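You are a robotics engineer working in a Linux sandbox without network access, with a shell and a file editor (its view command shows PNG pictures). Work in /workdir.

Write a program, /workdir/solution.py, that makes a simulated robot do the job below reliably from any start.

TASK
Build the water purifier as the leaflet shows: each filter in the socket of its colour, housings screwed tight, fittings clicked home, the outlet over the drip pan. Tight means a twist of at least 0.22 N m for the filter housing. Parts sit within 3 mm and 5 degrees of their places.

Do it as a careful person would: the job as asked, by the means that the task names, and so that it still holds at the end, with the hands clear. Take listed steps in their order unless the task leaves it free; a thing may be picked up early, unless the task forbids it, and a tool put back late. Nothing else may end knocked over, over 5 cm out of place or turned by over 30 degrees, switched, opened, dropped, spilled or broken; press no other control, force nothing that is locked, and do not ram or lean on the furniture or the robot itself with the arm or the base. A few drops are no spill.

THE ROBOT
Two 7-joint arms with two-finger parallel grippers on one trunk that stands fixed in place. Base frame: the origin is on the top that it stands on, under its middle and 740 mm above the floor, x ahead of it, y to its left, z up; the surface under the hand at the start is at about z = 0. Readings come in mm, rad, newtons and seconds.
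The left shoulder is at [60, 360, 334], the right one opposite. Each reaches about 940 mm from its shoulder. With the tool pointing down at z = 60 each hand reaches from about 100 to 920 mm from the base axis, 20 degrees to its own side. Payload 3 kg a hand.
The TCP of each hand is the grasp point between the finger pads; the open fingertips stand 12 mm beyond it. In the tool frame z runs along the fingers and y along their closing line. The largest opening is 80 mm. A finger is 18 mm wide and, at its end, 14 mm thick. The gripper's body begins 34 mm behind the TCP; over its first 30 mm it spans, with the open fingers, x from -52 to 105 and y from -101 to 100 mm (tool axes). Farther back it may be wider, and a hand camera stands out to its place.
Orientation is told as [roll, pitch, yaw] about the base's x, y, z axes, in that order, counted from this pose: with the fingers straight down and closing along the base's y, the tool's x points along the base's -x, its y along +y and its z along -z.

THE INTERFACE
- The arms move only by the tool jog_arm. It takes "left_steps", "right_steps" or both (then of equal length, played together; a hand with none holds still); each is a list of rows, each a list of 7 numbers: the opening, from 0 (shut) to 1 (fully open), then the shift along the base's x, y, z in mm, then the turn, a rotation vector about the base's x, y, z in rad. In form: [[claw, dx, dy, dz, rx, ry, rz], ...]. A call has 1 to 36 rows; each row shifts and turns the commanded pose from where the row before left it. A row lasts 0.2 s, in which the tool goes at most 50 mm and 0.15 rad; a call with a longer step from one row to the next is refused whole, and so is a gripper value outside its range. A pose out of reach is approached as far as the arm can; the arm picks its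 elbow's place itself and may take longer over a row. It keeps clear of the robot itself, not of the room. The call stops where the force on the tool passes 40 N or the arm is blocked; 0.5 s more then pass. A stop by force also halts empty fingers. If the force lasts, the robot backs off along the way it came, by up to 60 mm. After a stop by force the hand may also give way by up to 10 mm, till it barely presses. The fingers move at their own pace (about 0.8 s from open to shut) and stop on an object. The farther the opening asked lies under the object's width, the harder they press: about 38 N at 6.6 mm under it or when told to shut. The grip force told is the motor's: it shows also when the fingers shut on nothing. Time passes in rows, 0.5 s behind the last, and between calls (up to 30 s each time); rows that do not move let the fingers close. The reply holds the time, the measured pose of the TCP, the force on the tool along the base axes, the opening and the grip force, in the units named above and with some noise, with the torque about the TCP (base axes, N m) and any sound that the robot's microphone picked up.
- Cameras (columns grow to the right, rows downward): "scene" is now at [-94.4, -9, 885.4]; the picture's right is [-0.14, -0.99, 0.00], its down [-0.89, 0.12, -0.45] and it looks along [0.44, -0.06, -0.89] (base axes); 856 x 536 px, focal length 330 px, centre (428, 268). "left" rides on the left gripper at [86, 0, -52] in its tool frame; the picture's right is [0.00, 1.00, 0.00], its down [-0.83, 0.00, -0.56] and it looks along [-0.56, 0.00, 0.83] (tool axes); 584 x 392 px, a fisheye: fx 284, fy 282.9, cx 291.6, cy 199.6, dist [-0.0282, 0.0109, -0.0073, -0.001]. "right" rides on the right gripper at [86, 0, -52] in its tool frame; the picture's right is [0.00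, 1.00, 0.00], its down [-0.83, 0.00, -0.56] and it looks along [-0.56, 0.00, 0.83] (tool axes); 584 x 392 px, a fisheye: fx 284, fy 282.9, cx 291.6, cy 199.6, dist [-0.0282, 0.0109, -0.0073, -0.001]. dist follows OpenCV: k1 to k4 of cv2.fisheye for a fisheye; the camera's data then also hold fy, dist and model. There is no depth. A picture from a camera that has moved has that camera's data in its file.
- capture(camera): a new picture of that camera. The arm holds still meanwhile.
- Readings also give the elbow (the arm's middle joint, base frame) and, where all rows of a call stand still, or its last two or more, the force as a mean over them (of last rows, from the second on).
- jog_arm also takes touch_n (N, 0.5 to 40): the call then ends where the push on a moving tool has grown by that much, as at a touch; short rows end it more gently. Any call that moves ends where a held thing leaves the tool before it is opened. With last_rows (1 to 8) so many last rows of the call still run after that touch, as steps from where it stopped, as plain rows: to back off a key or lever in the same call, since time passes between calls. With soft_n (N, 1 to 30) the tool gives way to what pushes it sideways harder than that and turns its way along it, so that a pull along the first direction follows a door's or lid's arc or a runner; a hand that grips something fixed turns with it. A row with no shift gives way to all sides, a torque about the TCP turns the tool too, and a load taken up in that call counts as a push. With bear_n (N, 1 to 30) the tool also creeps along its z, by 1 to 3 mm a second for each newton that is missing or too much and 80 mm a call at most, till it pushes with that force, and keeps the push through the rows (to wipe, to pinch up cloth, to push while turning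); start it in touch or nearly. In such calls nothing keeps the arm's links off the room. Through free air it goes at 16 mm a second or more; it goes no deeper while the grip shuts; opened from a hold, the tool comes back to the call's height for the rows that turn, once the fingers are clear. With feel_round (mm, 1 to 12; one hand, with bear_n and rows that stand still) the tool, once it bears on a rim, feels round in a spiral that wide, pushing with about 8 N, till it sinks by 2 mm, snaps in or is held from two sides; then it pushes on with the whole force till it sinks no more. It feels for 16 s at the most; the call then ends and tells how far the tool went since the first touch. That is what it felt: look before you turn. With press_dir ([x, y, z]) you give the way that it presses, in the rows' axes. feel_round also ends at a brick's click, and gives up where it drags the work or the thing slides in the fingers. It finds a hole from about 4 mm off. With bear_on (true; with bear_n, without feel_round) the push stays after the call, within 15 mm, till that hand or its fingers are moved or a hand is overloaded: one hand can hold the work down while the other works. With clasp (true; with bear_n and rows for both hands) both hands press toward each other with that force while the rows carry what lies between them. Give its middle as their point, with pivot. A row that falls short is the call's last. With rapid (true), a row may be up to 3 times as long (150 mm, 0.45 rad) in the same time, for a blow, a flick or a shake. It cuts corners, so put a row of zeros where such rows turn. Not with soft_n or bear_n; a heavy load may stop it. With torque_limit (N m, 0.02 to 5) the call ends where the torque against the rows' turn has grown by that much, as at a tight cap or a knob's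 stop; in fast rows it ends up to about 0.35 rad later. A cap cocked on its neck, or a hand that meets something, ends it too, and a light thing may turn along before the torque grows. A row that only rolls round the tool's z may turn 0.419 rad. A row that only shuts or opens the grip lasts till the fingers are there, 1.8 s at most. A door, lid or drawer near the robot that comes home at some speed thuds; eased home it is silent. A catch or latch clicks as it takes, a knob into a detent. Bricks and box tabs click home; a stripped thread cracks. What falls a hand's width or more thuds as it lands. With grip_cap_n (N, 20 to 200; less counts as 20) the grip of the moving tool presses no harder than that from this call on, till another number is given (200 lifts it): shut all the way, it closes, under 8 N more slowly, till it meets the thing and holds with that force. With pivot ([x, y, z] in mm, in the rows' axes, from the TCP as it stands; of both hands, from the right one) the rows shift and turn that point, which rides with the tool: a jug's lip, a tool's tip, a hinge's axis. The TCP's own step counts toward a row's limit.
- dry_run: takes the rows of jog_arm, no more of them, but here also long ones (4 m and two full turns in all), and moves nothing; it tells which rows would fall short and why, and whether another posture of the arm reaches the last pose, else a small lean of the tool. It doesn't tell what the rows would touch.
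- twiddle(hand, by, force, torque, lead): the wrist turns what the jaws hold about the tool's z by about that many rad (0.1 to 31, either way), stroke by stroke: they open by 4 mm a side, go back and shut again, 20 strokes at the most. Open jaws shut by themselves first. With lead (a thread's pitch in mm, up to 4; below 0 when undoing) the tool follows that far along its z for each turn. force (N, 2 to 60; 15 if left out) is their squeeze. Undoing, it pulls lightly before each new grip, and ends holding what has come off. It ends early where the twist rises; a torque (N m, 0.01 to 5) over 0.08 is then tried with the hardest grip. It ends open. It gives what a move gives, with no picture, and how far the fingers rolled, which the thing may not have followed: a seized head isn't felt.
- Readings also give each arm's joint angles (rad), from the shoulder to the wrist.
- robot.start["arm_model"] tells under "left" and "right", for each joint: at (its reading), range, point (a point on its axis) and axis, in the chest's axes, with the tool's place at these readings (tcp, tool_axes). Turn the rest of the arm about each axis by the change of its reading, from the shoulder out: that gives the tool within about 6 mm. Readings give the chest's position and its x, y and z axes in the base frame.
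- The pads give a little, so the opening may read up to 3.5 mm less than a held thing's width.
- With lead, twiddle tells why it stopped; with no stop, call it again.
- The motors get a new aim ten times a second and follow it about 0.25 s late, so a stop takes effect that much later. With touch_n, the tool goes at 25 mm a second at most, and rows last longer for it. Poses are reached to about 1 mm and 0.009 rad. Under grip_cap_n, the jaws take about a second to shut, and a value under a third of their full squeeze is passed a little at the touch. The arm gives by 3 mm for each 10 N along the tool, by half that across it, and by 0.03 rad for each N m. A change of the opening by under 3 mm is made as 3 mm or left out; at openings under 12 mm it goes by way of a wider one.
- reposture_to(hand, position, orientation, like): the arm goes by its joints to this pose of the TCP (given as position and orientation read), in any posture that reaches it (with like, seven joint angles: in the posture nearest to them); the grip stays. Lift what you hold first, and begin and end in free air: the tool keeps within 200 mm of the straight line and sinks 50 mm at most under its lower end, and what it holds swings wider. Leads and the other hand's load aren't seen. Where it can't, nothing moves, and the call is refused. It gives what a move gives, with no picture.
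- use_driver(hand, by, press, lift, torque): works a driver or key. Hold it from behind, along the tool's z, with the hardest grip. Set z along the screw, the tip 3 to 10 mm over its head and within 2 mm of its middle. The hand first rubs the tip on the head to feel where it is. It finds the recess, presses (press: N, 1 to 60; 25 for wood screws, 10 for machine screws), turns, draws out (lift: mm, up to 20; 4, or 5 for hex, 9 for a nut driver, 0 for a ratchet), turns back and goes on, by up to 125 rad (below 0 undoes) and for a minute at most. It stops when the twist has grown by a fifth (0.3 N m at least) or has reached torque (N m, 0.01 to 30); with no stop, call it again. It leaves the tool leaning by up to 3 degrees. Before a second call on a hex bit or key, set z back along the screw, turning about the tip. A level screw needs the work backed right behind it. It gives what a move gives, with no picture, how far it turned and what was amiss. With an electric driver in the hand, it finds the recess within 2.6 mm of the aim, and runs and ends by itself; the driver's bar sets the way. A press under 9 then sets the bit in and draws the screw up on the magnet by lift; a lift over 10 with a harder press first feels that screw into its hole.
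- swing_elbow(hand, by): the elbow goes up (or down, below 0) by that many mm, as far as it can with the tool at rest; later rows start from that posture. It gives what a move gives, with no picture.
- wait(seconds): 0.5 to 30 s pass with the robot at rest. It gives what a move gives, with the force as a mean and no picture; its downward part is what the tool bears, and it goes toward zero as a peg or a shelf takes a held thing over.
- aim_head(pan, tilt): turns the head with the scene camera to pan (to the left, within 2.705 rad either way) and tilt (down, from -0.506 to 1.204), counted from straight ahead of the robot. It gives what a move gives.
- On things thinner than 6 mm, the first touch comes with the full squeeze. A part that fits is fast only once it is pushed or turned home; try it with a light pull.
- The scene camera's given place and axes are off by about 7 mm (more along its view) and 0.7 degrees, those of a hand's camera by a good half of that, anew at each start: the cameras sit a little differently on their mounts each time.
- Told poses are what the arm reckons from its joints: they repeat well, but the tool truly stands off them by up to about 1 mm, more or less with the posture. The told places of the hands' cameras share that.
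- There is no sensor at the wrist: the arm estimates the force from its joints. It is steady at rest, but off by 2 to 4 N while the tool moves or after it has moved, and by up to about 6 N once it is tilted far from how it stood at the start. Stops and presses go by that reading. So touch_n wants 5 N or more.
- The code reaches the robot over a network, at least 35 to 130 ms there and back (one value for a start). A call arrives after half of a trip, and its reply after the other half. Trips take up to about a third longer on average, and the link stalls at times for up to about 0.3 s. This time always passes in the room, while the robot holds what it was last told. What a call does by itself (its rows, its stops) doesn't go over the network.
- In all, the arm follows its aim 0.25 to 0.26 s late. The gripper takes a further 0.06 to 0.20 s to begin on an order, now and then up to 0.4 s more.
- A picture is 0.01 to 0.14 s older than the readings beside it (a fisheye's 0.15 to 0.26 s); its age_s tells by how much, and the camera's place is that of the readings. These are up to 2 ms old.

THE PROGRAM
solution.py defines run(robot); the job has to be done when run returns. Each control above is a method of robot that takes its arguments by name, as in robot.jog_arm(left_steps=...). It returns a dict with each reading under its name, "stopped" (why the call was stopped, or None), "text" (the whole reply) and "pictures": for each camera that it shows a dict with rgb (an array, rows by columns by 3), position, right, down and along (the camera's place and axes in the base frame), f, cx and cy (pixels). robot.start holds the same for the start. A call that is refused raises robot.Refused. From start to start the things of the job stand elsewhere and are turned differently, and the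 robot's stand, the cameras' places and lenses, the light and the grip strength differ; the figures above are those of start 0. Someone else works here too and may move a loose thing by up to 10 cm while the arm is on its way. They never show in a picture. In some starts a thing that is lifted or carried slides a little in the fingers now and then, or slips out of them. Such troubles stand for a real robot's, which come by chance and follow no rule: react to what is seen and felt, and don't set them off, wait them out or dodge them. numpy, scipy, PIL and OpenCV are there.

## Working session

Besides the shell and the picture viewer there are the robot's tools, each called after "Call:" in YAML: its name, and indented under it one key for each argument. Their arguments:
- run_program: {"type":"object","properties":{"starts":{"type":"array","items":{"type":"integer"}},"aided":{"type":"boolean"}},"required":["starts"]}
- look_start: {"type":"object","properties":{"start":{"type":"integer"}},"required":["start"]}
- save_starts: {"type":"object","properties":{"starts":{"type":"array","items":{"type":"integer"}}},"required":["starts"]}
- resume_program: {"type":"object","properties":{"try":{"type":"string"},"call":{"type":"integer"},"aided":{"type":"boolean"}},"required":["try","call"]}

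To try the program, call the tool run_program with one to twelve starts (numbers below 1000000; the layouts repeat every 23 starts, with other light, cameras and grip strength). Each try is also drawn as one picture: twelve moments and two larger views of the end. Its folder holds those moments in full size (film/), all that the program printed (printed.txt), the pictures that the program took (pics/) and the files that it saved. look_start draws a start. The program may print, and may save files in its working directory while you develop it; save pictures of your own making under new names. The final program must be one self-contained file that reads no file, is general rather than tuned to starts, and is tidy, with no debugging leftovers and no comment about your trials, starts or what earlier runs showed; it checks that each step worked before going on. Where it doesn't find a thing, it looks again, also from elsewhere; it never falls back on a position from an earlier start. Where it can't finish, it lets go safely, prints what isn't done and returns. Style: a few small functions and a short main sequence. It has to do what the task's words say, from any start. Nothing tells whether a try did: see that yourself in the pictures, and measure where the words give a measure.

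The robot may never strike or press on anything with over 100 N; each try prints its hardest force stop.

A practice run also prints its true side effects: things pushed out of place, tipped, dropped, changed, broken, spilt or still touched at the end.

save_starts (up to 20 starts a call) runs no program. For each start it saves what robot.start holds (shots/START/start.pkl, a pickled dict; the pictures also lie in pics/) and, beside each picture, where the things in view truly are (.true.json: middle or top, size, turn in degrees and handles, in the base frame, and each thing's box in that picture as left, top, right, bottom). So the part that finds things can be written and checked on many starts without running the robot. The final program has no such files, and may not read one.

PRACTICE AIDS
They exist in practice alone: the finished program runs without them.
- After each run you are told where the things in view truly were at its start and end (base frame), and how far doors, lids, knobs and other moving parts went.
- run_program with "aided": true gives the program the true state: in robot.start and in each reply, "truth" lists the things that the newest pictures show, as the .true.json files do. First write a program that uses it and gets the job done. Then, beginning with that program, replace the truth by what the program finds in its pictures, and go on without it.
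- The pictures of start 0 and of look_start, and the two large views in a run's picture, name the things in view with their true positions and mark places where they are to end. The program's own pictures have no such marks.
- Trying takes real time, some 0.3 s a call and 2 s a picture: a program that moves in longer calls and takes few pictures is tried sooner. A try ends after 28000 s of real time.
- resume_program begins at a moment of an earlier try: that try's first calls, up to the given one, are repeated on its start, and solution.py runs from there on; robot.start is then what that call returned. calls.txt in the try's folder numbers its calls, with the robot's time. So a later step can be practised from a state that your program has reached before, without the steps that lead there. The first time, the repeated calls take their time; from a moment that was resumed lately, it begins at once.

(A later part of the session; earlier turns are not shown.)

```bash
cd /workdir; cat src/30_kit.py src/35_view.py
```

```text
# ---------------------------------------------------------------- the kit

WOOD, WHITE, DARK, BLUE, GREEN, BEIGE, CLEAR, STEEL = range(8)
TOP = 40
RIM = 62
SOCKETS = {'sediment': (-135, BEIGE), 'carbon': (-45, DARK), 'membrane': (45, BLUE), 'mineral': (135, GREEN)}
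SEATS = [shift(x, 52, TOP) for x, _ in SOCKETS.values()]
JUMPER_SEATS = [shift(x, -8, TOP) for x in (-90, 0, 90)]
GAUGE_SEAT, KNOB_SEAT, OUTLET_SEAT, PAN_SEAT = (shift(x, y, TOP) for x, y in
                                                ((-140, -58), (-60, -58), (45, -58), (125, -61)))
HALF_TURN = turn(2, [0, np.pi])
ALL_ROUND = turn(2, np.arange(24) * np.pi / 12)
QUARTER = np.pi / 2


def base_shape():
    pegs = [seat @ shift(x) for seat in JUMPER_SEATS for x in (-20, 20)] + [GAUGE_SEAT, KNOB_SEAT, OUTLET_SEAT]
    tray = [((36.3, -31.1, 0), (39.1, 31.1, 5)), ((14, 28.3, 0), (36.3, 31.1, 5)), ((-36.3, 28.3, 0), (-14, 31.1, 5))]
    return ([box(WHITE, (-189.4, -99.4, 2), (189.4, 99.4, TOP - 2), step=8)]
            + [lathe(colour, [(23.1, 0), (23.1, RIM - TOP)], seat, 18.5) for seat, (_, colour) in zip(SEATS, SOCKETS.values())]
            + [lathe(STEEL, [(4.5, 0), (4.5, 8.5)], peg) for peg in pegs]
            + [box(WHITE, low, high, PAN_SEAT @ T, 4) for low, high in tray for T in HALF_TURN])


def tip_depth(tilt):
    """How far the fingers' lowest corner lies under the TCP of a tilted hand."""
    return 12 * np.cos(tilt) + 9 * abs(np.sin(tilt))


def grasp(spin, tilt, height, back=0.):
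    """A tool pose in a part's frame; with a positive tilt the hand leans so that its camera rises."""
    return turn(2, spin) @ shift(back * np.sign(tilt), 0, height) @ turn(1, tilt) @ DOWN


def low_grasps(spin, tips, tilts):
    """Grasps from above whose fingertips stay at the given height."""
    return [grasp(spin, t, tips + tip_depth(t)) for t in np.radians(tilts)]


def side_grasps(spin, height, axis_height, tilts):
    """Grasps of a part that may lie on its side, drawn back so that the fingertips then clear the table."""
    return [grasp(spin, t, height, max(0, 2 + tip_depth(QUARTER - abs(t)) - axis_height)) for t in np.radians(tilts)]


def lying(height, slope=0.):
    return shift(z=height) @ turn(0, QUARTER + slope)


class Kind:
    """A sort of part: its shape, its turns that look alike, its grasps by their width in the jaws, its ways to rest."""

    def __init__(self, name, shape, alike, grips, rests=(), leans=(0,)):
        self.name, self.shape, self.alike, self.rests, self.leans = name, shape, alike, [np.eye(4), *rests], turn(0, leans)
        grips = [(width, G, hand_balls(min(80, width + PLAY))) for width, grasps in grips.items() for G in grasps]
        self.widths, self.grasps, self.hands = map(np.array, zip(*(
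            (width, G, hand) for width, G, hand in grips if (distance(shape, inv(G), hand[:, :3]) > hand[:, 3] + 1).all())))
        points = np.vstack([solid.edges[:, :3] for solid in shape])
        self.middle = (points.min(0) + points.max(0)) / 2
        points = points[np.unique(np.round(points / 14), axis=0, return_index=True)[1]]
        self.balls = np.c_[points, np.full(len(points), 3.)]


def outlet_shape():
    bends = [(0, 26), (0, 111.5), (4.2, 121.8), (14.5, 126), (68, 126), (73, 124), (75, 119), (75, 109)]
    return ([lathe(WHITE, [(20.1, 0), (21.1, 1), (21.1, 12), (20.1, 13)]), lathe(WHITE, [(11, 13), (11, 23), (8, 26)])]
            + [rod(STEEL, (x, 0, z), (u, 0, w), 3.7) for (x, z), (u, w) in zip(bends, bends[1:])])


PLAY = 15
TILTS = (0, -12, 15, -22, 30, -29, 42, 52)
BASE = base_shape()
LEAFLET = [box(WHITE, (-210, 0, 4), (210, 3, 301), turn(0, -.52), 8), box(WHITE, (-205, 15, 0), (205, 150, 21), step=40)]
GASKET = Kind('gasket', [lathe(DARK, [(27.5, 0), (28.5, 1), (28.5, 7), (27.5, 8)], bore=24)], ALL_ROUND,
              {4.8: [shift(y=y) @ G for y in (-25.8, 25.8) for G in low_grasps(0, 3.5, TILTS)]})
FILTERS = [Kind(name + ' filter', [lathe(WHITE, [(18, 0), (18, 15)]), lathe(colour, [(17, 15), (17, 94.3), (15.3, 96)])],
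                ALL_ROUND, {34: side_grasps(0, 82, 17, (0, -20, 20, -40, 40, -60, 60, -90, 75, 90))}, [lying(18, .01)])
           for name, (_, colour) in SOCKETS.items()]
HOUSING = Kind('housing', [lathe(CLEAR, [(26.6, 0), (26.6, 80)]), lathe(WHITE, [(28.7, 80), (28.7, 98.5), (26.2, 101)])], ALL_ROUND,
               {57: side_grasps(0, 90, 28, (0, -20, 20, -30, -40, -50, -60, -75, -90, -110, 45, 60, 75, 90, 110, 130)),
                53: side_grasps(0, 50, 27, (-70, -90, -110, 70, 90, 110)) + side_grasps(0, 18, 27, (-90, -115, 90, 115))},
               [lying(26.6, -.025)])
JUMPER = Kind('jumper', [lathe(WHITE, [(9.5, 0), (9.5, 11.2), (8.5, 11.5), (8.5, 26.3), (5.3, 30)], shift(x), step=1.7)
                         for x in (-20, 20)] + [rod(BLUE, (-11, 0, 20.4), (11, 0, 20.4), 5)], HALF_TURN,
              {57: [grasp(QUARTER, t, 23) for t in np.radians((0, -12, 12, -24))]
               + side_grasps(QUARTER, 21.5, 9.5, (-40, -45, -55, -70, -90, -112, 55, 60, 75, 90, 112, 130)),
               30: [inv(lying(9.5, .03)) @ T @ G for T in shift(20, -15) @ HALF_TURN for G in low_grasps(0, 2.5, (0, -22, 22, 45))]
               + [inv(lying(9.5, .03)) @ T @ G for T in shift(-20, -15) @ HALF_TURN for G in low_grasps(0, 2.5, (0, -22, 22, 45))]},
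              [lying(9.5, .03)], leans=(0, -.22, .22))
KNOB = Kind('knob', [lathe(BLUE, [(16, 0), (16, 17.5), (13.5, 20)])], ALL_ROUND, {32: low_grasps(0, 5, TILTS)})
GAUGE = Kind('gauge', [lathe(WOOD, [(11, 0), (11, 14)]), lathe(WOOD, [(20, 14), (20, 25)]), lathe(WHITE, [(19.7, 25), (19.7, 26)])],
             ALL_ROUND, {40: low_grasps(0, 10, TILTS) + [G @ shift(z=-6) for G in low_grasps(0, 12, (-35, 55))]})
PAN = Kind('drip pan', [box(STEEL, (-35.5, -27.5, 0), (35.5, 27.5, 2.8))]
           + [box(STEEL, low, (35.5, 27.5, 18), T) for low in ((-35.5, 24.7, 0), (32.7, -27.5, 0)) for T in HALF_TURN],
           HALF_TURN, {71: low_grasps(QUARTER, 7, TILTS), 55: low_grasps(0, 7, TILTS)})
GRID = Kind('drip grid', [box(BLUE, (-31, 20, 0), (31, 23, 20), T) for T in HALF_TURN]
            + [box(BLUE, (x - 1.7, -20, 16), (x + 1.7, 20, 20)) for x in np.linspace(-29.3, 29.3, 8)],
            HALF_TURN, {62: low_grasps(QUARTER, 14, TILTS[:5]), 46: low_grasps(0, 14, TILTS[:5])})
OUTLET = Kind('outlet', outlet_shape(), HALF_TURN[:1],
              {9: [T @ G for T in HALF_TURN for z in (55, 95) for G in side_grasps(QUARTER, z, 21.7 - z / 8, (-42, -55, -70, -90, 55, 70, 90))]
               + [grasp(spin, t, 123) for spin in (0, np.pi) for t in np.radians((0, -20, 20))]},
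              [T @ lying(21.7, .125) @ T for T in HALF_TURN])
KIT = [GASKET] * 4 + FILTERS + [HOUSING] * 4 + [JUMPER] * 3 + [KNOB, GAUGE, PAN, GRID, OUTLET]
PLAINEST_FIRST = FILTERS + [GRID, KNOB, HOUSING, JUMPER, OUTLET, GAUGE, PAN, GASKET]


# ---------------------------------------------------------------- pictures

EYE = frame((86, 0, -52), rot(1, -.5991) @ rot(2, QUARTER))
WOOD_RGB = np.array([90, 61, 39.])


def sample(image, uv, how=cv2.INTER_LINEAR):
    return cv2.remap(image, uv.astype(np.float32), None, how)


def ramp(value, low, high):
    return np.clip((value - low) / (high - low), 0, 1)


def likeness(rgb):
    """How much pixels look like each of the kit's colours, from 0 to 1."""
    r, light, b = np.moveaxis(np.log(np.maximum(rgb, 0) + 6), -1, 0)
    red, blue = r - light - .04, b - light + .07
    plain = ramp(np.hypot(red, blue), .24, .08)
    pale = plain * ramp(light, 3.95, 4.3)
    beige = ramp(-blue - red, .02, .07) * ramp(np.abs(red - .03), .16, .08) * ramp(light, 4, 4.4)
    return np.stack([ramp(red, .06, .17) * ramp(light, 3.3, 3.7), pale * (.6 + .4 * ramp(light, 4.6, 4.85)),
                     np.maximum(plain * ramp(light, 4.3, 4), ramp(light, 4, 3.5) * ramp(red, -.2, -.1)),
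                     ramp(blue - red, .1, .5), ramp(-red - blue, .2, .6) * ramp(red, 0, -.15), beige,
                     np.maximum(pale * (1 - .4 * ramp(light, 4.65, 4.9)), .5 * ramp(np.hypot(red, blue), .42, .3) * ramp(light, 3.7, 4)),
                     ramp(np.hypot(red, blue), .3, .12)], -1)


class Camera:
    """What is learnt about a camera: how it sits on its mount and how it renders colour."""

    def __init__(self):
        self.mount, self.woods = np.eye(4), []

    def move(self, T):
        self.mount = self.mount @ T

    def gain(self, rgb):
        r, g, b = np.moveaxis(rgb, -1, 0)
        wood = rgb[(r > 1.25 * g) & (g > 1.15 * b) & (r > 35)]
        if len(self.woods) < 5 and len(wood) > 8000:
            self.woods.append(np.median(wood, 0))
        return WOOD_RGB / np.mean(self.woods or [WOOD_RGB], 0)


class View:
    """A picture with its lens, its place and the pixels that the robot itself hides."""

    def __init__(self, picture, camera, robot_balls):
        self.lens, self.camera = picture, camera
        rgb = picture['rgb'].astype(np.float32)
        self.rgb = (rgb * camera.gain(rgb)).astype(np.float32)
        axes = np.array([picture[k] for k in ('right', 'down', 'along')]).T
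        self.told = frame(picture['position'], Rotation.from_matrix(axes).as_matrix())
        self.open = np.zeros(rgb.shape[:2], np.uint8)
        self.open[3:-3, 3:-3] = 1
        if 'dist' in picture:
            self.open &= cv2.circle(0 * self.open, (round(picture['cx']), round(picture['cy'])), 280, 1, -1)
        rim = np.c_[np.cos(np.arange(16) * np.pi / 8), np.sin(np.arange(16) * np.pi / 8)]
        for ball in carry(inv(self.pose), robot_balls):
            centre, radius = ball[:3], 1.15 * ball[3] + 2
            if norm(centre) > max(45, radius) and centre[2] > -radius:
                across = np.linalg.svd(centre[None])[2][1:]
                outline = self.pixels(centre * np.sqrt(1 - (radius / norm(centre)) ** 2) + radius * rim @ across)
                cv2.fillPoly(self.open, [outline.clip(-5000, 5000).astype(np.int32)], 0)

    @property
    def pose(self):
        return self.told @ self.camera.mount

    def move(self, T):
        self.told = self.told @ T

    def pixels(self, p):
        """Where points in the camera's frame show."""
        lens = self.lens
        r = np.hypot(p[..., 0], p[..., 1]) + 1e-9
        t = np.arctan2(r, p[..., 2])
        bent = t * np.polyval([*lens['dist'][::-1], 1], np.minimum(t * t, 2)) if 'dist' in lens else np.tan(t.clip(0, 1.5))
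        return p[..., :2] * (bent / r)[..., None] * (lens['f'], lens.get('fy', lens['f'])) + (lens['cx'], lens['cy'])

    def project(self, points):
        return self.pixels(apply(inv(self.pose), points))

    def cover(self, things, rim=5):
        """The pixels that the things take up, and a rim round them."""
        mask = np.zeros_like(self.open)
        for thing in things:
            for solid in thing.shape:
                outline = self.project(apply(thing.pose, solid.edges[:, :3])).astype(np.int32)
                cv2.fillConvexPoly(mask, cv2.convexHull(outline), 1)
        return cv2.dilate(mask, np.ones((rim, rim), np.uint8))


def viewpoints(target, distance, slants):
    """Tool poses from which a hand's camera has the target in the clear part of its picture."""
    eye = shift(z=distance) @ turn(1, -.15) @ frame(R=[[0, 1, 0], [1, 0, 0], [0, 0, -1]])
    return (frame(target) @ ALL_ROUND[:, None] @ turn(1, slants) @ eye @ inv(EYE)).reshape(-1, 4, 4)
```

```bash
cd /workdir; cat src/40_plan.py src/50_robot.py
```

```text
# ---------------------------------------------------------------- planning

HOVER = 90
SWEEP = np.array([650, 650, 450, 550, 280, 280, 130])


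class Thing:
    """A shape at a pose; doubt is the gap, in mm, that an arm keeps from it at the least."""

    def __init__(self, shape, pose, doubt, kind=None):
        self.shape, self.pose, self.doubt, self.kind = shape, pose, doubt, kind
        self.seat, self.failed = None, []

    @property
    def middle(self):
        return self.pose[:3, 3] + (self.pose[:3, :3] @ self.kind.middle if self.kind else 0)


class Clutter:
    """Things and balls to keep clear of."""

    def __init__(self, things, balls=(), reach=4):
        blocks = [(thing.pose @ solid.at, solid.half, solid.profile is not None, solid.bore, 0, thing.doubt)
                  for thing in things for solid in thing.shape]
        blocks += [(frame(ball[:3]), np.zeros(3), False, 0, ball[3], 15) for ball in balls]
        poses, self.half, self.turned, self.bore, self.radius, self.doubt = map(np.array, zip(*blocks))
        self.inverse, self.centre = inv(poses)[:, :3], poses[:, :3, 3]
        self.reach = norm(self.half, axis=1) + self.radius + reach * self.doubt

    def room(self, balls):
        """The gap round each ball, counted in doubts, up to four."""
        flat = balls.reshape(-1, 4)
        i, j = np.nonzero(cdist(flat[:, :3], self.centre) - flat[:, 3:] < self.reach)
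        p = np.einsum('nij,nj->ni', self.inverse[j], np.c_[flat[i, :3], np.ones(len(i))])
        turned = self.turned[j]
        p[turned, 0], p[turned, 1] = np.hypot(p[turned, 0], p[turned, 1]), 0
        d = np.abs(p) - self.half[j]
        d[:, 0] = np.where(self.bore[j] > 0, np.maximum(d[:, 0], self.bore[j] - p[:, 0]), d[:, 0])
        gap = norm(np.maximum(d, 0), axis=1) + np.minimum(d.max(1), 0) - self.radius[j] - flat[i, 3]
        room = np.full(len(flat), 4.)
        np.minimum.at(room, i, gap / self.doubt[j])
        return room.reshape(balls.shape[:-1])


def arm_room(side, clutter, q, in_hand):
    """The least room that postures leave to the clutter and to the arm itself."""
    balls = arm_balls(side, q, in_hand)
    coarse = balls[6][..., ::2, :]
    shoulder = ball_gap(np.concatenate(balls[4:6] + [coarse], -2), np.concatenate(balls[:2], -2))
    forearm = ball_gap(coarse, np.concatenate(balls[2:4] + [balls[4][..., :3, :]], -2))
    return np.minimum(clutter.room(np.concatenate(balls[1:], -2)).min(-1), np.minimum(shoulder - 25, forearm) / 6)


def rate(side, clutter, tools, hands, hover=HOVER):
    """For each tool pose, the cost and the posture of the best way to come down on it; inf where there is none."""
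    costs, best = np.full(len(tools), np.inf), np.zeros((len(tools), 7))
    hands = np.broadcast_to(hands, (len(tools), *hands.shape[-2:]))
    room = clutter.room(carry(tools, hands))
    k = np.flatnonzero(room.min(1) > 1)
    for lift in (.2, .5, 1):
        room[k] = np.minimum(room[k], clutter.room(carry(shift(z=lift * hover) @ tools[k], hands[k])))
        k = k[room[k].min(1) > 1]
    q, index = postures(side, tools[k])
    index = k[index]
    order = np.lexsort((strain(q), index))
    rank = np.arange(len(order)) - np.searchsorted(index[order], index[order])
    order = order[np.isin(rank, (0, 2, 5, 9, 14, 20, 28))]
    if len(order):
        q, index = q[order], index[order]
        above, reached = follow(side, q, shift(z=hover) @ tools[index])
        links = np.minimum(arm_room(side, clutter, q, hands[index, ::9] - (0, 0, 0, 8)),
                           arm_room(side, clutter, above, hands[index]))
        cost = (np.maximum(strain(q), strain(above)) + 2 * ((above - q) ** 2).sum(1) + .3 * (4 - links) ** 2
                + .5 * (4 - np.sort(room[index], 1)[:, :12].mean(1)) ** 2)
        cost[~reached | (links < 1)] = np.inf
        order = np.argsort(-cost)
        costs[index[order]], best[index[order]] = cost[order], q[order]
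    return costs, best


def route(side, clutter, start, goal, in_hand):
    """Postures that lead from start to goal with room to spare, found by growing a tree from either end."""
    random = np.random.default_rng()
    for spare in (18, 8, 0):
        balls = in_hand + (0, 0, 0, spare)
        ends = arm_room(side, clutter, np.array([start, goal]), balls)

        def clear(a, b):
            q = np.linspace(a, b, int(norm((b - a) * SWEEP) / 14) + 2)
            away = norm((q[:, None] - [start, goal]) * SWEEP, axis=-1)
            wanted = np.minimum(2, (ends - .1 + np.maximum(0, away - 25) / 20).min(1))
            return all((arm_room(side, clutter, q[k::4], balls) > wanted[k::4]).all() for k in range(min(4, len(q))))

        if clear(start, goal):
            return [goal]
        trees = [[start]], [[goal]]
        for attempt in range(250):
            near = start + random.random() * (goal - start) + random.normal(0, .25 + attempt / 200, 7)
            via = np.clip(near + random.random() * .4 * (PARKED - near), LIMITS[0] + .1, LIMITS[1] - .1)
            if arm_room(side, clutter, via, balls) < 2:
                continue
            joined = []
            for tree in trees:
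                branch = min(tree, key=lambda path: norm((path[-1] - via) * SWEEP))
                if clear(branch[-1], via):
                    tree.append(branch + [via])
                    joined.append(tree[-1])
            if len(joined) == 2:
                path, short = joined[0] + joined[1][-2::-1], [start]
                while len(path) > 1:
                    path = path[next((k for k in range(len(path) - 1, 1, -1) if clear(path[0], path[k])), 1):]
                    short.append(path[0])
                return short[1:]
    raise Trouble(f'no free way for the {side} arm')


# ---------------------------------------------------------------- the robot

class Arm:
    """One arm; load is the part in its fingers, held that part's pose in the tool frame, hold its arm and grasp."""

    def __init__(self, cell, side):
        self.cell, self.side = cell, side
        self.opening = min(80., self.gap)
        self.load = self.held = self.hold = None

    def read(self, name):
        return np.array(self.cell.reading[f'{self.side}_{name}'], float)

    @property
    def gap(self):
        return float(self.read('finger_gap'))

    @property
    def joints(self):
        return self.read('joint angles')

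    @property
    def tool(self):
        return frame(self.read('position'), Rotation.from_euler('xyz', self.read('orientation')).as_matrix()) @ DOWN

    def in_hand(self):
        hand = hand_balls(self.gap)
        return np.vstack([hand, carry(self.held, self.load.kind.balls)]) if self.load else hand

    def clutter(self, things=None, now=False):
        """The things to keep clear of, with the other arm where it is now or else where it parks."""
        other = next(arm for arm in self.cell.arms if arm is not self)
        balls = np.vstack(arm_balls(other.side, other.joints if now else PARKED, np.array([(0, 0, -65, 115.)])))
        return Clutter(self.cell.bounds + (self.cell.things() if things is None else things), balls)

    def play(self, rows, **options):
        """Plays rows of shift and turn; tells why they were stopped, if they were."""
        rows = [[self.opening / 80, *map(float, row)] for row in rows]
        return self.cell.call('jog_arm', **{self.side + '_steps': rows}, **options)['stopped']

    def way_to(self, goal):
        return np.r_[(goal - self.tool)[:3, 3], rotvec(goal @ inv(self.tool))]

    def jog(self, goal, step=20., **options):
        """Goes straight toward a tool pose close by; tells why it was stopped, if it was."""
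        way = self.way_to(goal)
        count = min(36, int(max(norm(way[:3]) / step, norm(way[3:]) / .1)) + 1)
        return self.play([way / count] * count, **options)

    def go(self, goal, **options):
        """Goes straight to a tool pose close by, and makes sure that it got there."""
        stopped = self.jog(goal, **options)
        if stopped or norm(self.way_to(goal) * (1, 1, 1, 60, 60, 60)) > 4:
            raise Trouble(f'the {self.side} hand was hindered: {stopped or "it fell short"}')

    def grip(self, opening, **options):
        self.opening = float(opening)
        self.play([np.zeros(6)], **options)

    def press(self, force, rows=5, **options):
        self.play([np.zeros(6)] * rows, bear_n=force, press_dir=[0, 0, -1], **options)

    def swing(self, q, depth=0):
        """Goes straight by the joints to a posture, in pieces that the robot accepts."""
        start = self.joints
        path = link_frames(self.side, np.linspace(start, q, 9))[1]
        sag = min(path[0, 2, 3], path[-1, 2, 3]) - path[:, 2, 3].min()
        bulge = norm(path[:, :3, 3] - np.linspace(path[0, :3, 3], path[-1, :3, 3], 9), axis=1).max()
        if sag < 25 and bulge < 100:
            angles = Rotation.from_matrix((path[-1] @ DOWN)[:3, :3]).as_euler('xyz')
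            try:
                stopped = self.cell.call('reposture_to', hand=self.side, position=path[-1, :3, 3].tolist(),
                                         orientation=angles.tolist(), like=q.tolist())['stopped']
            except self.cell.robot.Refused as why:
                log('refused', depth, why, start, q)
            else:
                if stopped or np.abs(self.joints - q).max() > .25:
                    raise Trouble(f'the {self.side} arm was hindered: {stopped or "it took another posture"}')
                return
        if depth < 3:
            self.swing((start + q) / 2, depth + 1)
            self.swing(q, depth + 1)
        else:
            self.go(path[-1], touch_n=15)

    def travel(self, q):
        if np.abs(q - self.joints).max() > .01:
            for via in route(self.side, self.clutter(now=True), self.joints, q, self.in_hand()):
                self.swing(via)

    def reach(self, goal):
        """Goes through free air to a tool pose close by, keeping its posture."""
        q, reached = follow(self.side, self.joints, goal)
        if not reached:
            raise Trouble(f'the {self.side} arm cannot reach on from here')
        self.swing(q)


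class Cell:
    """The robot and what is known of the things round it."""

    def __init__(self, robot):
        self.robot, self.reading, self.heard = robot, robot.start, ''
        self.arms = [Arm(self, side) for side in MIRROR]
        self.cameras = {name: Camera() for name in (*MIRROR, 'scene')}
        self.bounds = [Thing([box(WOOD, (-1500, -1500, -50), (1500, 1500, 0), step=5000)], np.eye(4), 1.5),
                       Thing([box(DARK, (-190, -110, 800), (-50, 110, 1000), step=5000)], np.eye(4), 10),
                       *(Thing([lathe(WHITE, [(103, 0), (103, 200)])], shift(60, y), 2) for y in (-360, 360))]
        self.fixtures, self.parts = robot_fixtures(), [Thing(kind.shape, None, 3, kind) for kind in KIT]
        self.base, self.active = Thing(BASE, None, 1.5), self.arms[0]

    def call(self, name, **arguments):
        self.reading = getattr(self.robot, name)(**arguments)
        note(self, name, arguments)
        self.heard += ''.join(line for line in self.reading['text'].splitlines() if line.startswith('heard'))
        for arm in self.arms:
            if arm.load and arm.gap < max(1, arm.load.kind.widths[arm.hold[1]] - 6):
                part, arm.load, part.pose = arm.load, None, None
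                raise Trouble(f'the {part.kind.name} slipped out of the fingers')
        return self.reading

    def look(self, name):
        self.call('wait', seconds=.5)
        balls = np.vstack([np.vstack(arm_balls(arm.side, arm.joints, hand_balls(arm.gap))) for arm in self.arms])
        reply = self.robot.capture(camera=name)
        dump(self, name, reply, balls)
        return View(reply['pictures'][name], self.cameras[name], balls)

    def use(self, arm, q):
        """Takes an arm to a posture, with the other one out of its way."""
        for other in self.arms:
            if other is not arm:
                other.travel(PARKED)
        self.active = arm
        arm.travel(q)

    def things(self, *but):
        but += tuple(arm.load for arm in self.arms)
        return [thing for thing in [*self.fixtures, self.base, *self.parts] if thing.pose is not None and thing not in but]

    def loose(self, kind=None):
        return [part for part in self.parts if part.seat is None and kind in (None, part.kind)]

    def move_base(self, pose):
        self.base.pose = pose
        for part in self.parts:
            if part.seat is not None:
                part.pose = pose @ part.seat


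def robot_fixtures():
    """The arms' feet and the post that bears the head."""
    foot = [lathe(WHITE, [(74, 0), (74, 60)]), lathe(WHITE, [(64, 60), (64, 150)]),
            box(WHITE, (-155, -95, 0), (-20, 95, 100), step=50)]
    post = [lathe(DARK, [(52, 0), (52, 45)]), box(DARK, (-40, -30, 45), (85, 30, 95), step=50),
            *(rod(DARK, (-.1 * z, 0, z), (-.1 * z - 15, 0, z + 150), 30) for z in range(0, 900, 150))]
    return [Thing(post, np.eye(4), 6), *(Thing(foot, shift(60, y), 5) for y in (-360, 360))]
```

```bash
cd /workdir; cat src/60_fit.py src/70_survey.py
```

```text
# ---------------------------------------------------------------- fitting shapes to pictures

FLAT = (20, 20, .15, .001, .001, .3)


class Sight:
    """The edges of a thing that a picture should show, with nothing before them."""

    def __init__(self, view, thing, others=()):
        self.view, self.thing = view, thing
        edges = np.vstack([np.c_[solid.edges, np.full(len(solid.edges), solid.colour)] for solid in thing.shape
                           if solid.colour != WOOD])
        T = inv(view.pose) @ thing.pose
        ray = unit(inv(T)[:3, 3] - edges[:, :3])
        first, second = ((edges[:, k:k + 3] * ray).sum(1) > 0 for k in (6, 9))
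        keep = np.flatnonzero((first != second) | (first & second & (edges[:, 12] > 0)))
        whole = len(keep)
        keep = keep[sample(view.open, view.pixels(apply(T, edges[None, keep, :3])), cv2.INTER_NEAREST)[0] > 0]
        framed = len(keep) / whole
        keep = keep[::len(keep) // 900 + 1]
        path = edges[keep, None, :3] + ray[keep, None] * np.geomspace(.8, 110, 28)[:, None]
        clear = distance(thing.shape, np.eye(4), path).min(1, initial=1) > -.25
        bare = clear.sum()
        if len(others) and len(keep):
            path = apply(thing.pose, edges[keep, None, :3] + ray[keep, None] * np.geomspace(3, 330, 30)[:, None])
            before = norm(path - view.pose[:3, 3], axis=-1)
            room = Clutter(others, reach=0).room(np.concatenate([path, 0 * path[..., :1]], -1))
            clear &= ((room > 0) | (before > np.minimum.accumulate(before, 1))).all(1)
        self.edges, self.outline = edges[keep[clear]], (first != second)[keep[clear]]
        self.inside, self.clear = view.cover([thing], 1), framed * clear.sum() / max(bare, 1)
        self.support = self.seen = self.agreement = 0.

    def measure(self, width):
        """For each edge sample: how far off, in pixels, the picture has it, how surely, and how a shift moves it."""
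        T, pixels = inv(self.view.pose) @ self.thing.pose, self.view.pixels
        p = apply(T, self.edges[:, :3])
        uv = pixels(p)
        slope = np.stack([pixels(p + .1 * axis) - uv for axis in np.eye(3)], -1) * 10
        along, outward = (np.einsum('nij,nj->ni', slope, v @ T[:3, :3].T)
                          for v in (self.edges[:, 3:6], self.edges[:, 6:9] + self.edges[:, 9:12]))
        across = unit(along)[:, ::-1] * (1, -1)
        across *= np.where((across * outward).sum(1) < 0, -1, 1)[:, None]
        steps = np.arange(-2 * np.ceil(2.5 * width) - 7, 2 * np.ceil(2.5 * width) + 8) / 2
        lines = uv[:, None] + steps[:, None] * across[:, None]
        rgb = sum(sample(self.view.rgb, lines + k * unit(along)[:, None], cv2.INTER_CUBIC) for k in (-1, 0, 1)) / 3
        own = np.take_along_axis(likeness(rgb), self.edges[:, 13, None, None].astype(int), -1)[..., 0]
        inner, outer, steps = own[:, :-8], own[:, 8:], steps[4:-4]
        contrast = norm(rgb[:, 5:-3] - rgb[:, 3:-5], axis=-1)
        gate = np.where(self.outline[:, None], .05 + .3 * inner + ramp(inner - outer, 0, .5), .05 + .3 * np.maximum(inner, outer))
        peaks = np.zeros_like(contrast)
        peaks[:, 1:-1] = (contrast[:, 1:-1] >= contrast[:, :-2]) & (contrast[:, 1:-1] > contrast[:, 2:])
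        strength = peaks * gate * contrast / (contrast + 12)
        i, k = np.arange(len(p)), (strength * np.exp(-.5 * (steps / width) ** 2)).argmax(1).clip(1, len(steps) - 2)
        a, b, c = (contrast[i, k + j] for j in (-1, 0, 1))
        offsets = steps[k] + np.clip(.25 * (c - a) / np.maximum(2 * b - a - c, 1e-3), -.25, .25)
        length = np.minimum(1, norm(along, axis=1))
        middle = len(steps) // 2
        rim = length * self.outline * (sample(self.inside, (uv + 3 * across)[None], cv2.INTER_NEAREST)[0] == 0)
        self.seen = rim.sum()
        sharp = (np.abs(offsets) < 1) * ramp(b, 4, 12) * inner[:, middle]
        self.support = rim @ np.maximum(ramp((inner - outer)[:, middle], 0, .5), .7 * sharp) / (self.seen + 1e-9)
        self.agreement = (length * (np.abs(offsets) < 1) * ramp(b, 2, 8)).sum() / length.sum()
        return offsets, strength[i, k] * length, p, np.einsum('ni,nij->nj', across, slope)


def fit(sights, unknowns, widths):
    """Moves the unknowns till the edges lie on those in the pictures, searching ever more narrowly.

    An unknown is a thing, a camera or a view, with its six spreads and the frame they count in (for a thing)."""
    sights = [sight for sight in sights if len(sight.edges) > 8]
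    prior = np.concatenate([spreads for _, spreads, _ in unknowns]) ** -2.
    total = np.zeros(len(prior))
    for width in widths if sights else ():
        rows = []
        for sight in sights:
            offsets, weights, p, pull = sight.measure(width)
            J = np.zeros((len(p), len(unknowns), 6))
            for k, (unknown, _, F) in enumerate(unknowns):
                if unknown is sight.thing:
                    T = inv(F) @ sight.view.pose
                    J[:, k] = np.c_[pull @ T[:3, :3].T, np.cross(apply(T, p), pull @ T[:3, :3].T)]
                elif unknown in (sight.view, sight.view.camera):
                    J[:, k] = -np.c_[pull, np.cross(p, pull)]
            rows.append(np.c_[offsets, weights, J.reshape(len(p), -1)])
        rows, step = np.vstack(rows), np.zeros(len(prior))
        offsets, J = rows[:, 0], rows[:, 2:]
        for scale in (2, 1.2, .8, .6, .5, .5):
            weighted = J.T * rows[:, 1] / (1 + ((offsets - J @ step) / (scale * width)) ** 2) ** 2 / width ** 2
            step = np.linalg.solve(weighted @ J + np.diag(prior), weighted @ offsets - prior * total)
        total += step
        for (unknown, _, F), move in zip(unknowns, step.reshape(-1, 6)):
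            if F is None:
                unknown.move(nudge(move))
            else:
                unknown.pose = F @ nudge(move) @ inv(F) @ unknown.pose


def settle(thing, views, others, spreads=FLAT, widths=(5, 4, 3, 2, 1.5, 1, 1), about=None):
    """Fits a thing's pose to the pictures; tells what share of its outline they bear out."""
    others = [other for other in others if other is not thing]
    for stage in (widths[:-3], widths[-3:]):
        sights = [Sight(view, thing, others) for view in views]
        fit(sights, [(thing, spreads, frame(thing.middle) if about is None else about)], stage)
    seen = np.array([sight.seen for sight in sights])
    return seen @ [.75 * sight.support + .25 * sight.agreement for sight in sights] / (seen.sum() + 5)


# ---------------------------------------------------------------- finding things

class Chart:
    """What colours the pictures agree on, in layers over a part of the table."""

    def __init__(self, views, known, low, high, heights=(4, 11, 18, 25.5, 44, 68, 94), cell=4.):
        self.heights, self.cell = np.array(heights, float), cell
        grid = np.meshgrid(self.heights, *(np.arange(a - 25 * cell, b + 25 * cell, cell) for a, b in zip(low, high)), indexing='ij')
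        self.points = np.stack(grid[1:] + grid[:1], -1).astype(np.float32)
        points = self.points.reshape(-1, self.points.shape[2], 3)
        votes, total = np.zeros(points.shape[:2] + (8,), np.float32), np.zeros(points.shape[:2], np.float32)
        free = np.zeros_like(total)
        for view in views:
            p = apply(inv(view.pose).astype(np.float32), points)
            uv, colours = view.pixels(p), likeness(cv2.GaussianBlur(view.rgb, (0, 0), .6))
            usable = sample(view.open & ~view.cover(known), uv, cv2.INTER_NEAREST)
            seen = np.dstack([sample(np.ascontiguousarray(half), uv) for half in (colours[..., :4], colours[..., 4:])])
            weight = usable * (400 / norm(p, axis=-1).clip(300)) ** 4
            votes += seen * weight[..., None]
            total += weight
            free = np.maximum(free, usable * seen[..., WOOD])
        votes /= total[..., None] + .02
        votes[..., WOOD] = np.where(total < .02, .5, (votes[..., WOOD] + free) / 2)
        self.votes = votes.reshape(self.points.shape[:3] + (8,))
        inner = ((self.points[0, ..., :2] > low) & (self.points[0, ..., :2] < high)).all(-1)
        bare = np.minimum(self.votes[0, ..., WOOD], 1.1 - self.votes[-1, ..., WHITE])
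        self.cells = np.flatnonzero(inner & (cv2.erode(bare, np.ones((round(60 / cell),) * 2)) < .6))

    def probes(self, shape, pose, reach):
        """Points within a shape and round it, with the colours that they should have and their weights."""
        span = np.arange(-reach, reach, self.cell / 2)
        points = np.stack(np.meshgrid(span, span, np.r_[1.5, self.heights], indexing='ij'), -1)
        gaps = np.array([solid.distance(apply(inv(pose), points)) for solid in shape])
        gap, colour = gaps.min(0), np.array([solid.colour for solid in shape])[gaps.argmin(0)]
        around = (gap.min(2, keepdims=True) > self.cell) & (gap < 2.5 * self.cell) & (points[..., 2] > 2)
        groups = [(gap < .5) & (colour == c) & (points[..., 2] > 2) for c in np.unique(colour) if c != WOOD]
        groups = [(points[g], colour[g]) for g in groups if g.any()] + [(points[around], colour[around] * WOOD)]
        picks = [np.random.default_rng(0).permutation(len(c))[:70] for _, c in groups]
        shares = np.array([len(c) for _, c in groups[:-1]]) ** .3
        weights = np.concatenate([np.full(len(k), w / len(k)) for k, w in zip(picks, [*shares / shares.sum(), 1])])
        return *(np.concatenate([group[i][k] for group, k in zip(groups, picks)]) for i in (0, 1)), weights

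    def matches(self, shape, pose, reach, yaws, count):
        """The poses on the table that fit a shape best, with their scores; pose has it resting about the origin."""
        points, colours, weights = self.probes(shape, pose, reach)
        _, rows, columns, _ = self.votes.shape
        layers = np.abs(points[:, 2:] - self.heights).argmin(1) * rows * columns
        scores = []
        for yaw in yaws:
            steps = np.round(points @ rot(2, yaw)[:2].T / self.cell).astype(int) @ (columns, 1)
            scores.append(self.votes.take(self.cells[:, None] * 8 + (layers + steps) * 8 + colours, mode='clip') @ weights - 1)
        scores, places, found = np.array(scores), self.points[0].reshape(-1, 3)[self.cells] * (1, 1, 0), []
        while len(found) < count and scores.size and scores.max() > .1:
            i, k = np.unravel_index(scores.argmax(), scores.shape)
            found.append((scores[i, k], frame(places[k], rot(2, yaws[i])) @ pose))
            scores[np.ix_(np.cos(yaws - yaws[i]) > .5, norm(places - places[k], axis=1) < 25)] = 0
        return found


def upright(pose):
    return pose[2, 2] > .9


def centred(kind, rest):
    return shift(*-apply(rest, kind.middle[None])[0, :2]) @ rest


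def candidates(chart, kind, rest, count):
    pose, turns = centred(kind, rest), len(kind.alike) if upright(rest) else 1
    reach = norm(apply(pose, kind.balls[:, :3])[:, :2], axis=1).max()
    return chart.matches(kind.shape, pose, reach + 12, np.arange(0, 2 * np.pi / turns, 7 / reach if turns < 3 else 7), count)


def overlaps(thing, others):
    balls = carry(thing.pose, thing.kind.balls) * (1, 1, 1, 0)
    return any(distance(other.shape, other.pose, balls[:, :3]).min() < -2 or other.kind and norm(other.middle - thing.middle) < 24
               for other in others if norm(other.middle - thing.middle) < 350)


def nearest_views(views, point, count):
    """The views that show a point best: from close by, well within the picture and not behind the robot."""
    def flaw(view):
        spots = point + 25 * np.r_[np.eye(3)[:2], -np.eye(3)[:2], np.zeros((1, 3))]
        shown = sample(view.open, view.project(spots)[None], cv2.INTER_NEAREST).mean()
        return norm(view.pose[:3, 3] - point) / (shown + .01)
    return sorted(views, key=flaw)[:count]


def recognise(views, known, lost, low, high):
    """Gives the lost parts the poses at which the pictures show such parts, where they do."""
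    chart, known = Chart(views, known, low, high), list(known)
    for kind in PLAINEST_FIRST:
        wanted, offers = [part for part in lost if part.kind is kind], []
        for rest in kind.rests if wanted else ():
            matches = [(score, Thing(kind.shape, pose, 0, kind)) for score, pose in candidates(chart, kind, rest, 16)]
            for score, guess in [match for match in matches if not overlaps(match[1], known)][:2 * len(wanted) + 2]:
                if sum(merit > score + .9 for merit, _, _ in offers) < len(wanted):
                    support = settle(guess, nearest_views(views, guess.middle, 3), known, widths=(3, 2, 2, 1.5, 1, 1))
                    offers.append((score + support, support, guess))
        for merit, support, guess in sorted(offers, key=lambda offer: -offer[0]):
            taken = wanted and support > .5 and not overlaps(guess, known)
            OFFERS.append((guess, merit - support, support, bool(taken)))
            if taken:
                known.append(wanted.pop())
                known[-1].pose = guess.pose


# ---------------------------------------------------------------- looking round

TABLE = np.array([850, 1400])


def find_table(view):
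    """The middle of the table top, where a rectangle of its size covers the most wood."""
    x, y = np.meshgrid(np.arange(-250, 1000, 5.), np.arange(-1400, 1400, 5.), indexing='ij')
    uv = view.project(np.stack([x, y, 0 * x], -1))
    r, g, b = np.moveaxis(sample(view.rgb, uv), -1, 0)
    votes = sample(view.open, uv, cv2.INTER_NEAREST) * (((r > 1.3 * g) & (g > 1.2 * b)) - .3)
    score = cv2.boxFilter(votes, -1, TABLE[::-1] // 5, borderType=cv2.BORDER_CONSTANT)
    best = score > score.max() - .002
    return np.array([x[best].mean(), y[best].mean(), 0])


def walls(middle):
    """Bounds behind the table and at both its ends."""
    x, y = TABLE / 2
    shape = [box(WHITE, low, high, step=5000) for low, high in (
        ((x + 20, -2000, -700), (x + 300, 2000, 1500)), ((-1500, y + 20, -700), (1500, y + 300, 1500)),
        ((-1500, -y - 400, -700), (1500, -y - 150, 1500)))]
    return Thing(shape, frame(middle), 15)


def look_from(cell, tools, sides=MIRROR):
    """Takes a hand to the easiest of these poses, the other one out of its way, and takes a picture."""
    choices = []
    for arm in cell.arms:
        if arm.side in sides:
            costs, q = rate(arm.side, arm.clutter(), tools, arm.in_hand(), hover=0)
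            costs += .15 * ((q - arm.joints) ** 2).sum(1)
            choices.append((costs.min(), q[costs.argmin()], arm))
    cost, q, arm = min(choices, key=lambda choice: choice[0])
    if np.isfinite(cost):
        cell.use(arm, q)
        return cell.look(arm.side)


@contextlib.contextmanager
def unknown_space(cell, shape):
    """Keeps the arms out of a space in which unseen things may stand."""
    cell.bounds.append(thing := Thing(shape, np.eye(4), 10))
    try:
        yield
    finally:
        cell.bounds.remove(thing)


def survey(cell):
    """Pictures of the whole table from above."""
    views, middle = [], cell.middle
    for k, y in enumerate(np.linspace(-560, 560, 5) + middle[1]):
        for x in np.array([-190, 130])[::(-1) ** k] + middle[0]:
            views.append(look_from(cell, viewpoints((x, y, 0), 440, [0, .2, -.2]), ['left' if y > 0 else 'right']))
    return [view for view in views if view]


def find_base(cell, views):
    chart = Chart(views, cell.fixtures, cell.middle[:2] - TABLE / 2, cell.middle[:2] + TABLE / 2, (20, 38, 56), 8.)
    matches = chart.matches(BASE, np.eye(4), 215, np.arange(0, 2 * np.pi, .05), 1)
    if not matches or matches[0][0] < .45:
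        raise Trouble('the purifier base is not to be seen')
    cell.move_base(matches[0][1])


def calibrate(cell, views):
    """Fits the base's pose and the hand cameras' seats on their mounts to pictures of the base."""
    base = cell.base
    for widths, slack in (((7, 6, 5, 4, 3), .01), ((3, 2, 2, 1.5), .1), ((1.5, 1, 1), .1)):
        unknowns = [(base, (20, 20, .1, .0005, .0005, .1), frame(base.middle))]
        unknowns += [(cell.cameras[side], (4, 4, 6, .008, .008, .008), None) for side in MIRROR]
        unknowns += [(view, np.repeat([slack, slack / 1000], 3), None) for view in views]
        fit([Sight(view, base, cell.fixtures) for view in views], unknowns, widths)


def circle_base(cell):
    """Pictures of the base from several sides, with either hand."""
    views = []
    for arm in sorted(cell.arms, key=lambda arm: -norm(arm.joints - PARKED)):
        for k, spins in enumerate(np.array([[8, 7, 6, 5], [2, 3, 1, 4], [22, 21, 23, 20], [16, 17, 18, 19]])):
            tools = viewpoints(cell.base.middle + (0, 0, TOP), (270, 230)[k % 2], (0, .25, .5))
            views.append(look_from(cell, tools.reshape(24, -1, 4, 4)[spins].reshape(-1, 4, 4), [arm.side]))
    return [view for view in views if view]


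def find_leaflet(cell, views):
    chart = Chart(views, cell.things(), cell.middle[:2] + (0, -400), cell.middle[:2] + (380, 400), (6, 20), 10.)
    matches = chart.matches(LEAFLET, np.eye(4), 250, np.arange(-.5, .5, .03) - QUARTER, 6)
    guesses = [Thing(LEAFLET, pose, 6) for _, pose in matches]
    support = [settle(guess, nearest_views(views, guess.middle, 4), cell.things(), widths=(10, 8, 6, 4, 3, 2, 1.5))
               for guess in guesses]
    log('leaflet', np.round(support, 2))
    if max(support, default=0) < .4:
        raise Trouble('the leaflet is not to be seen')
    return guesses[np.argmax(support)]


def look_round(cell):
    for arm in cell.arms:
        x, y, z = arm.tool[:3, 3]
        arm.jog(shift(min(0, 560 - x), 0, max(0, 450 - z)) @ arm.tool, step=40)
    with unknown_space(cell, [box(WOOD, (-100, -1200, 0), (900, 1200, 110), step=5000),
                              box(WOOD, (560, -1200, 0), (900, 1200, 290), step=5000)]):
        for arm in cell.arms:
            arm.travel(PARKED)
        cell.call('aim_head', pan=0, tilt=1.15)
        cell.middle = find_table(cell.look('scene'))
        cell.bounds.append(walls(cell.middle))
        views = survey(cell)
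        find_base(cell, views)
        close = circle_base(cell)
    calibrate(cell, close + nearest_views(views, cell.base.middle, 6))
    log('base', p6(cell.base.pose), [p6(cell.cameras[side].mount) for side in MIRROR])
    views += close
    cell.fixtures.append(find_leaflet(cell, views))
    recognise(views, cell.things(), cell.parts, cell.middle[:2] - TABLE / 2 + 20, cell.middle[:2] + TABLE / 2 - 20)
    save(cell, 'survey.pkl')
```

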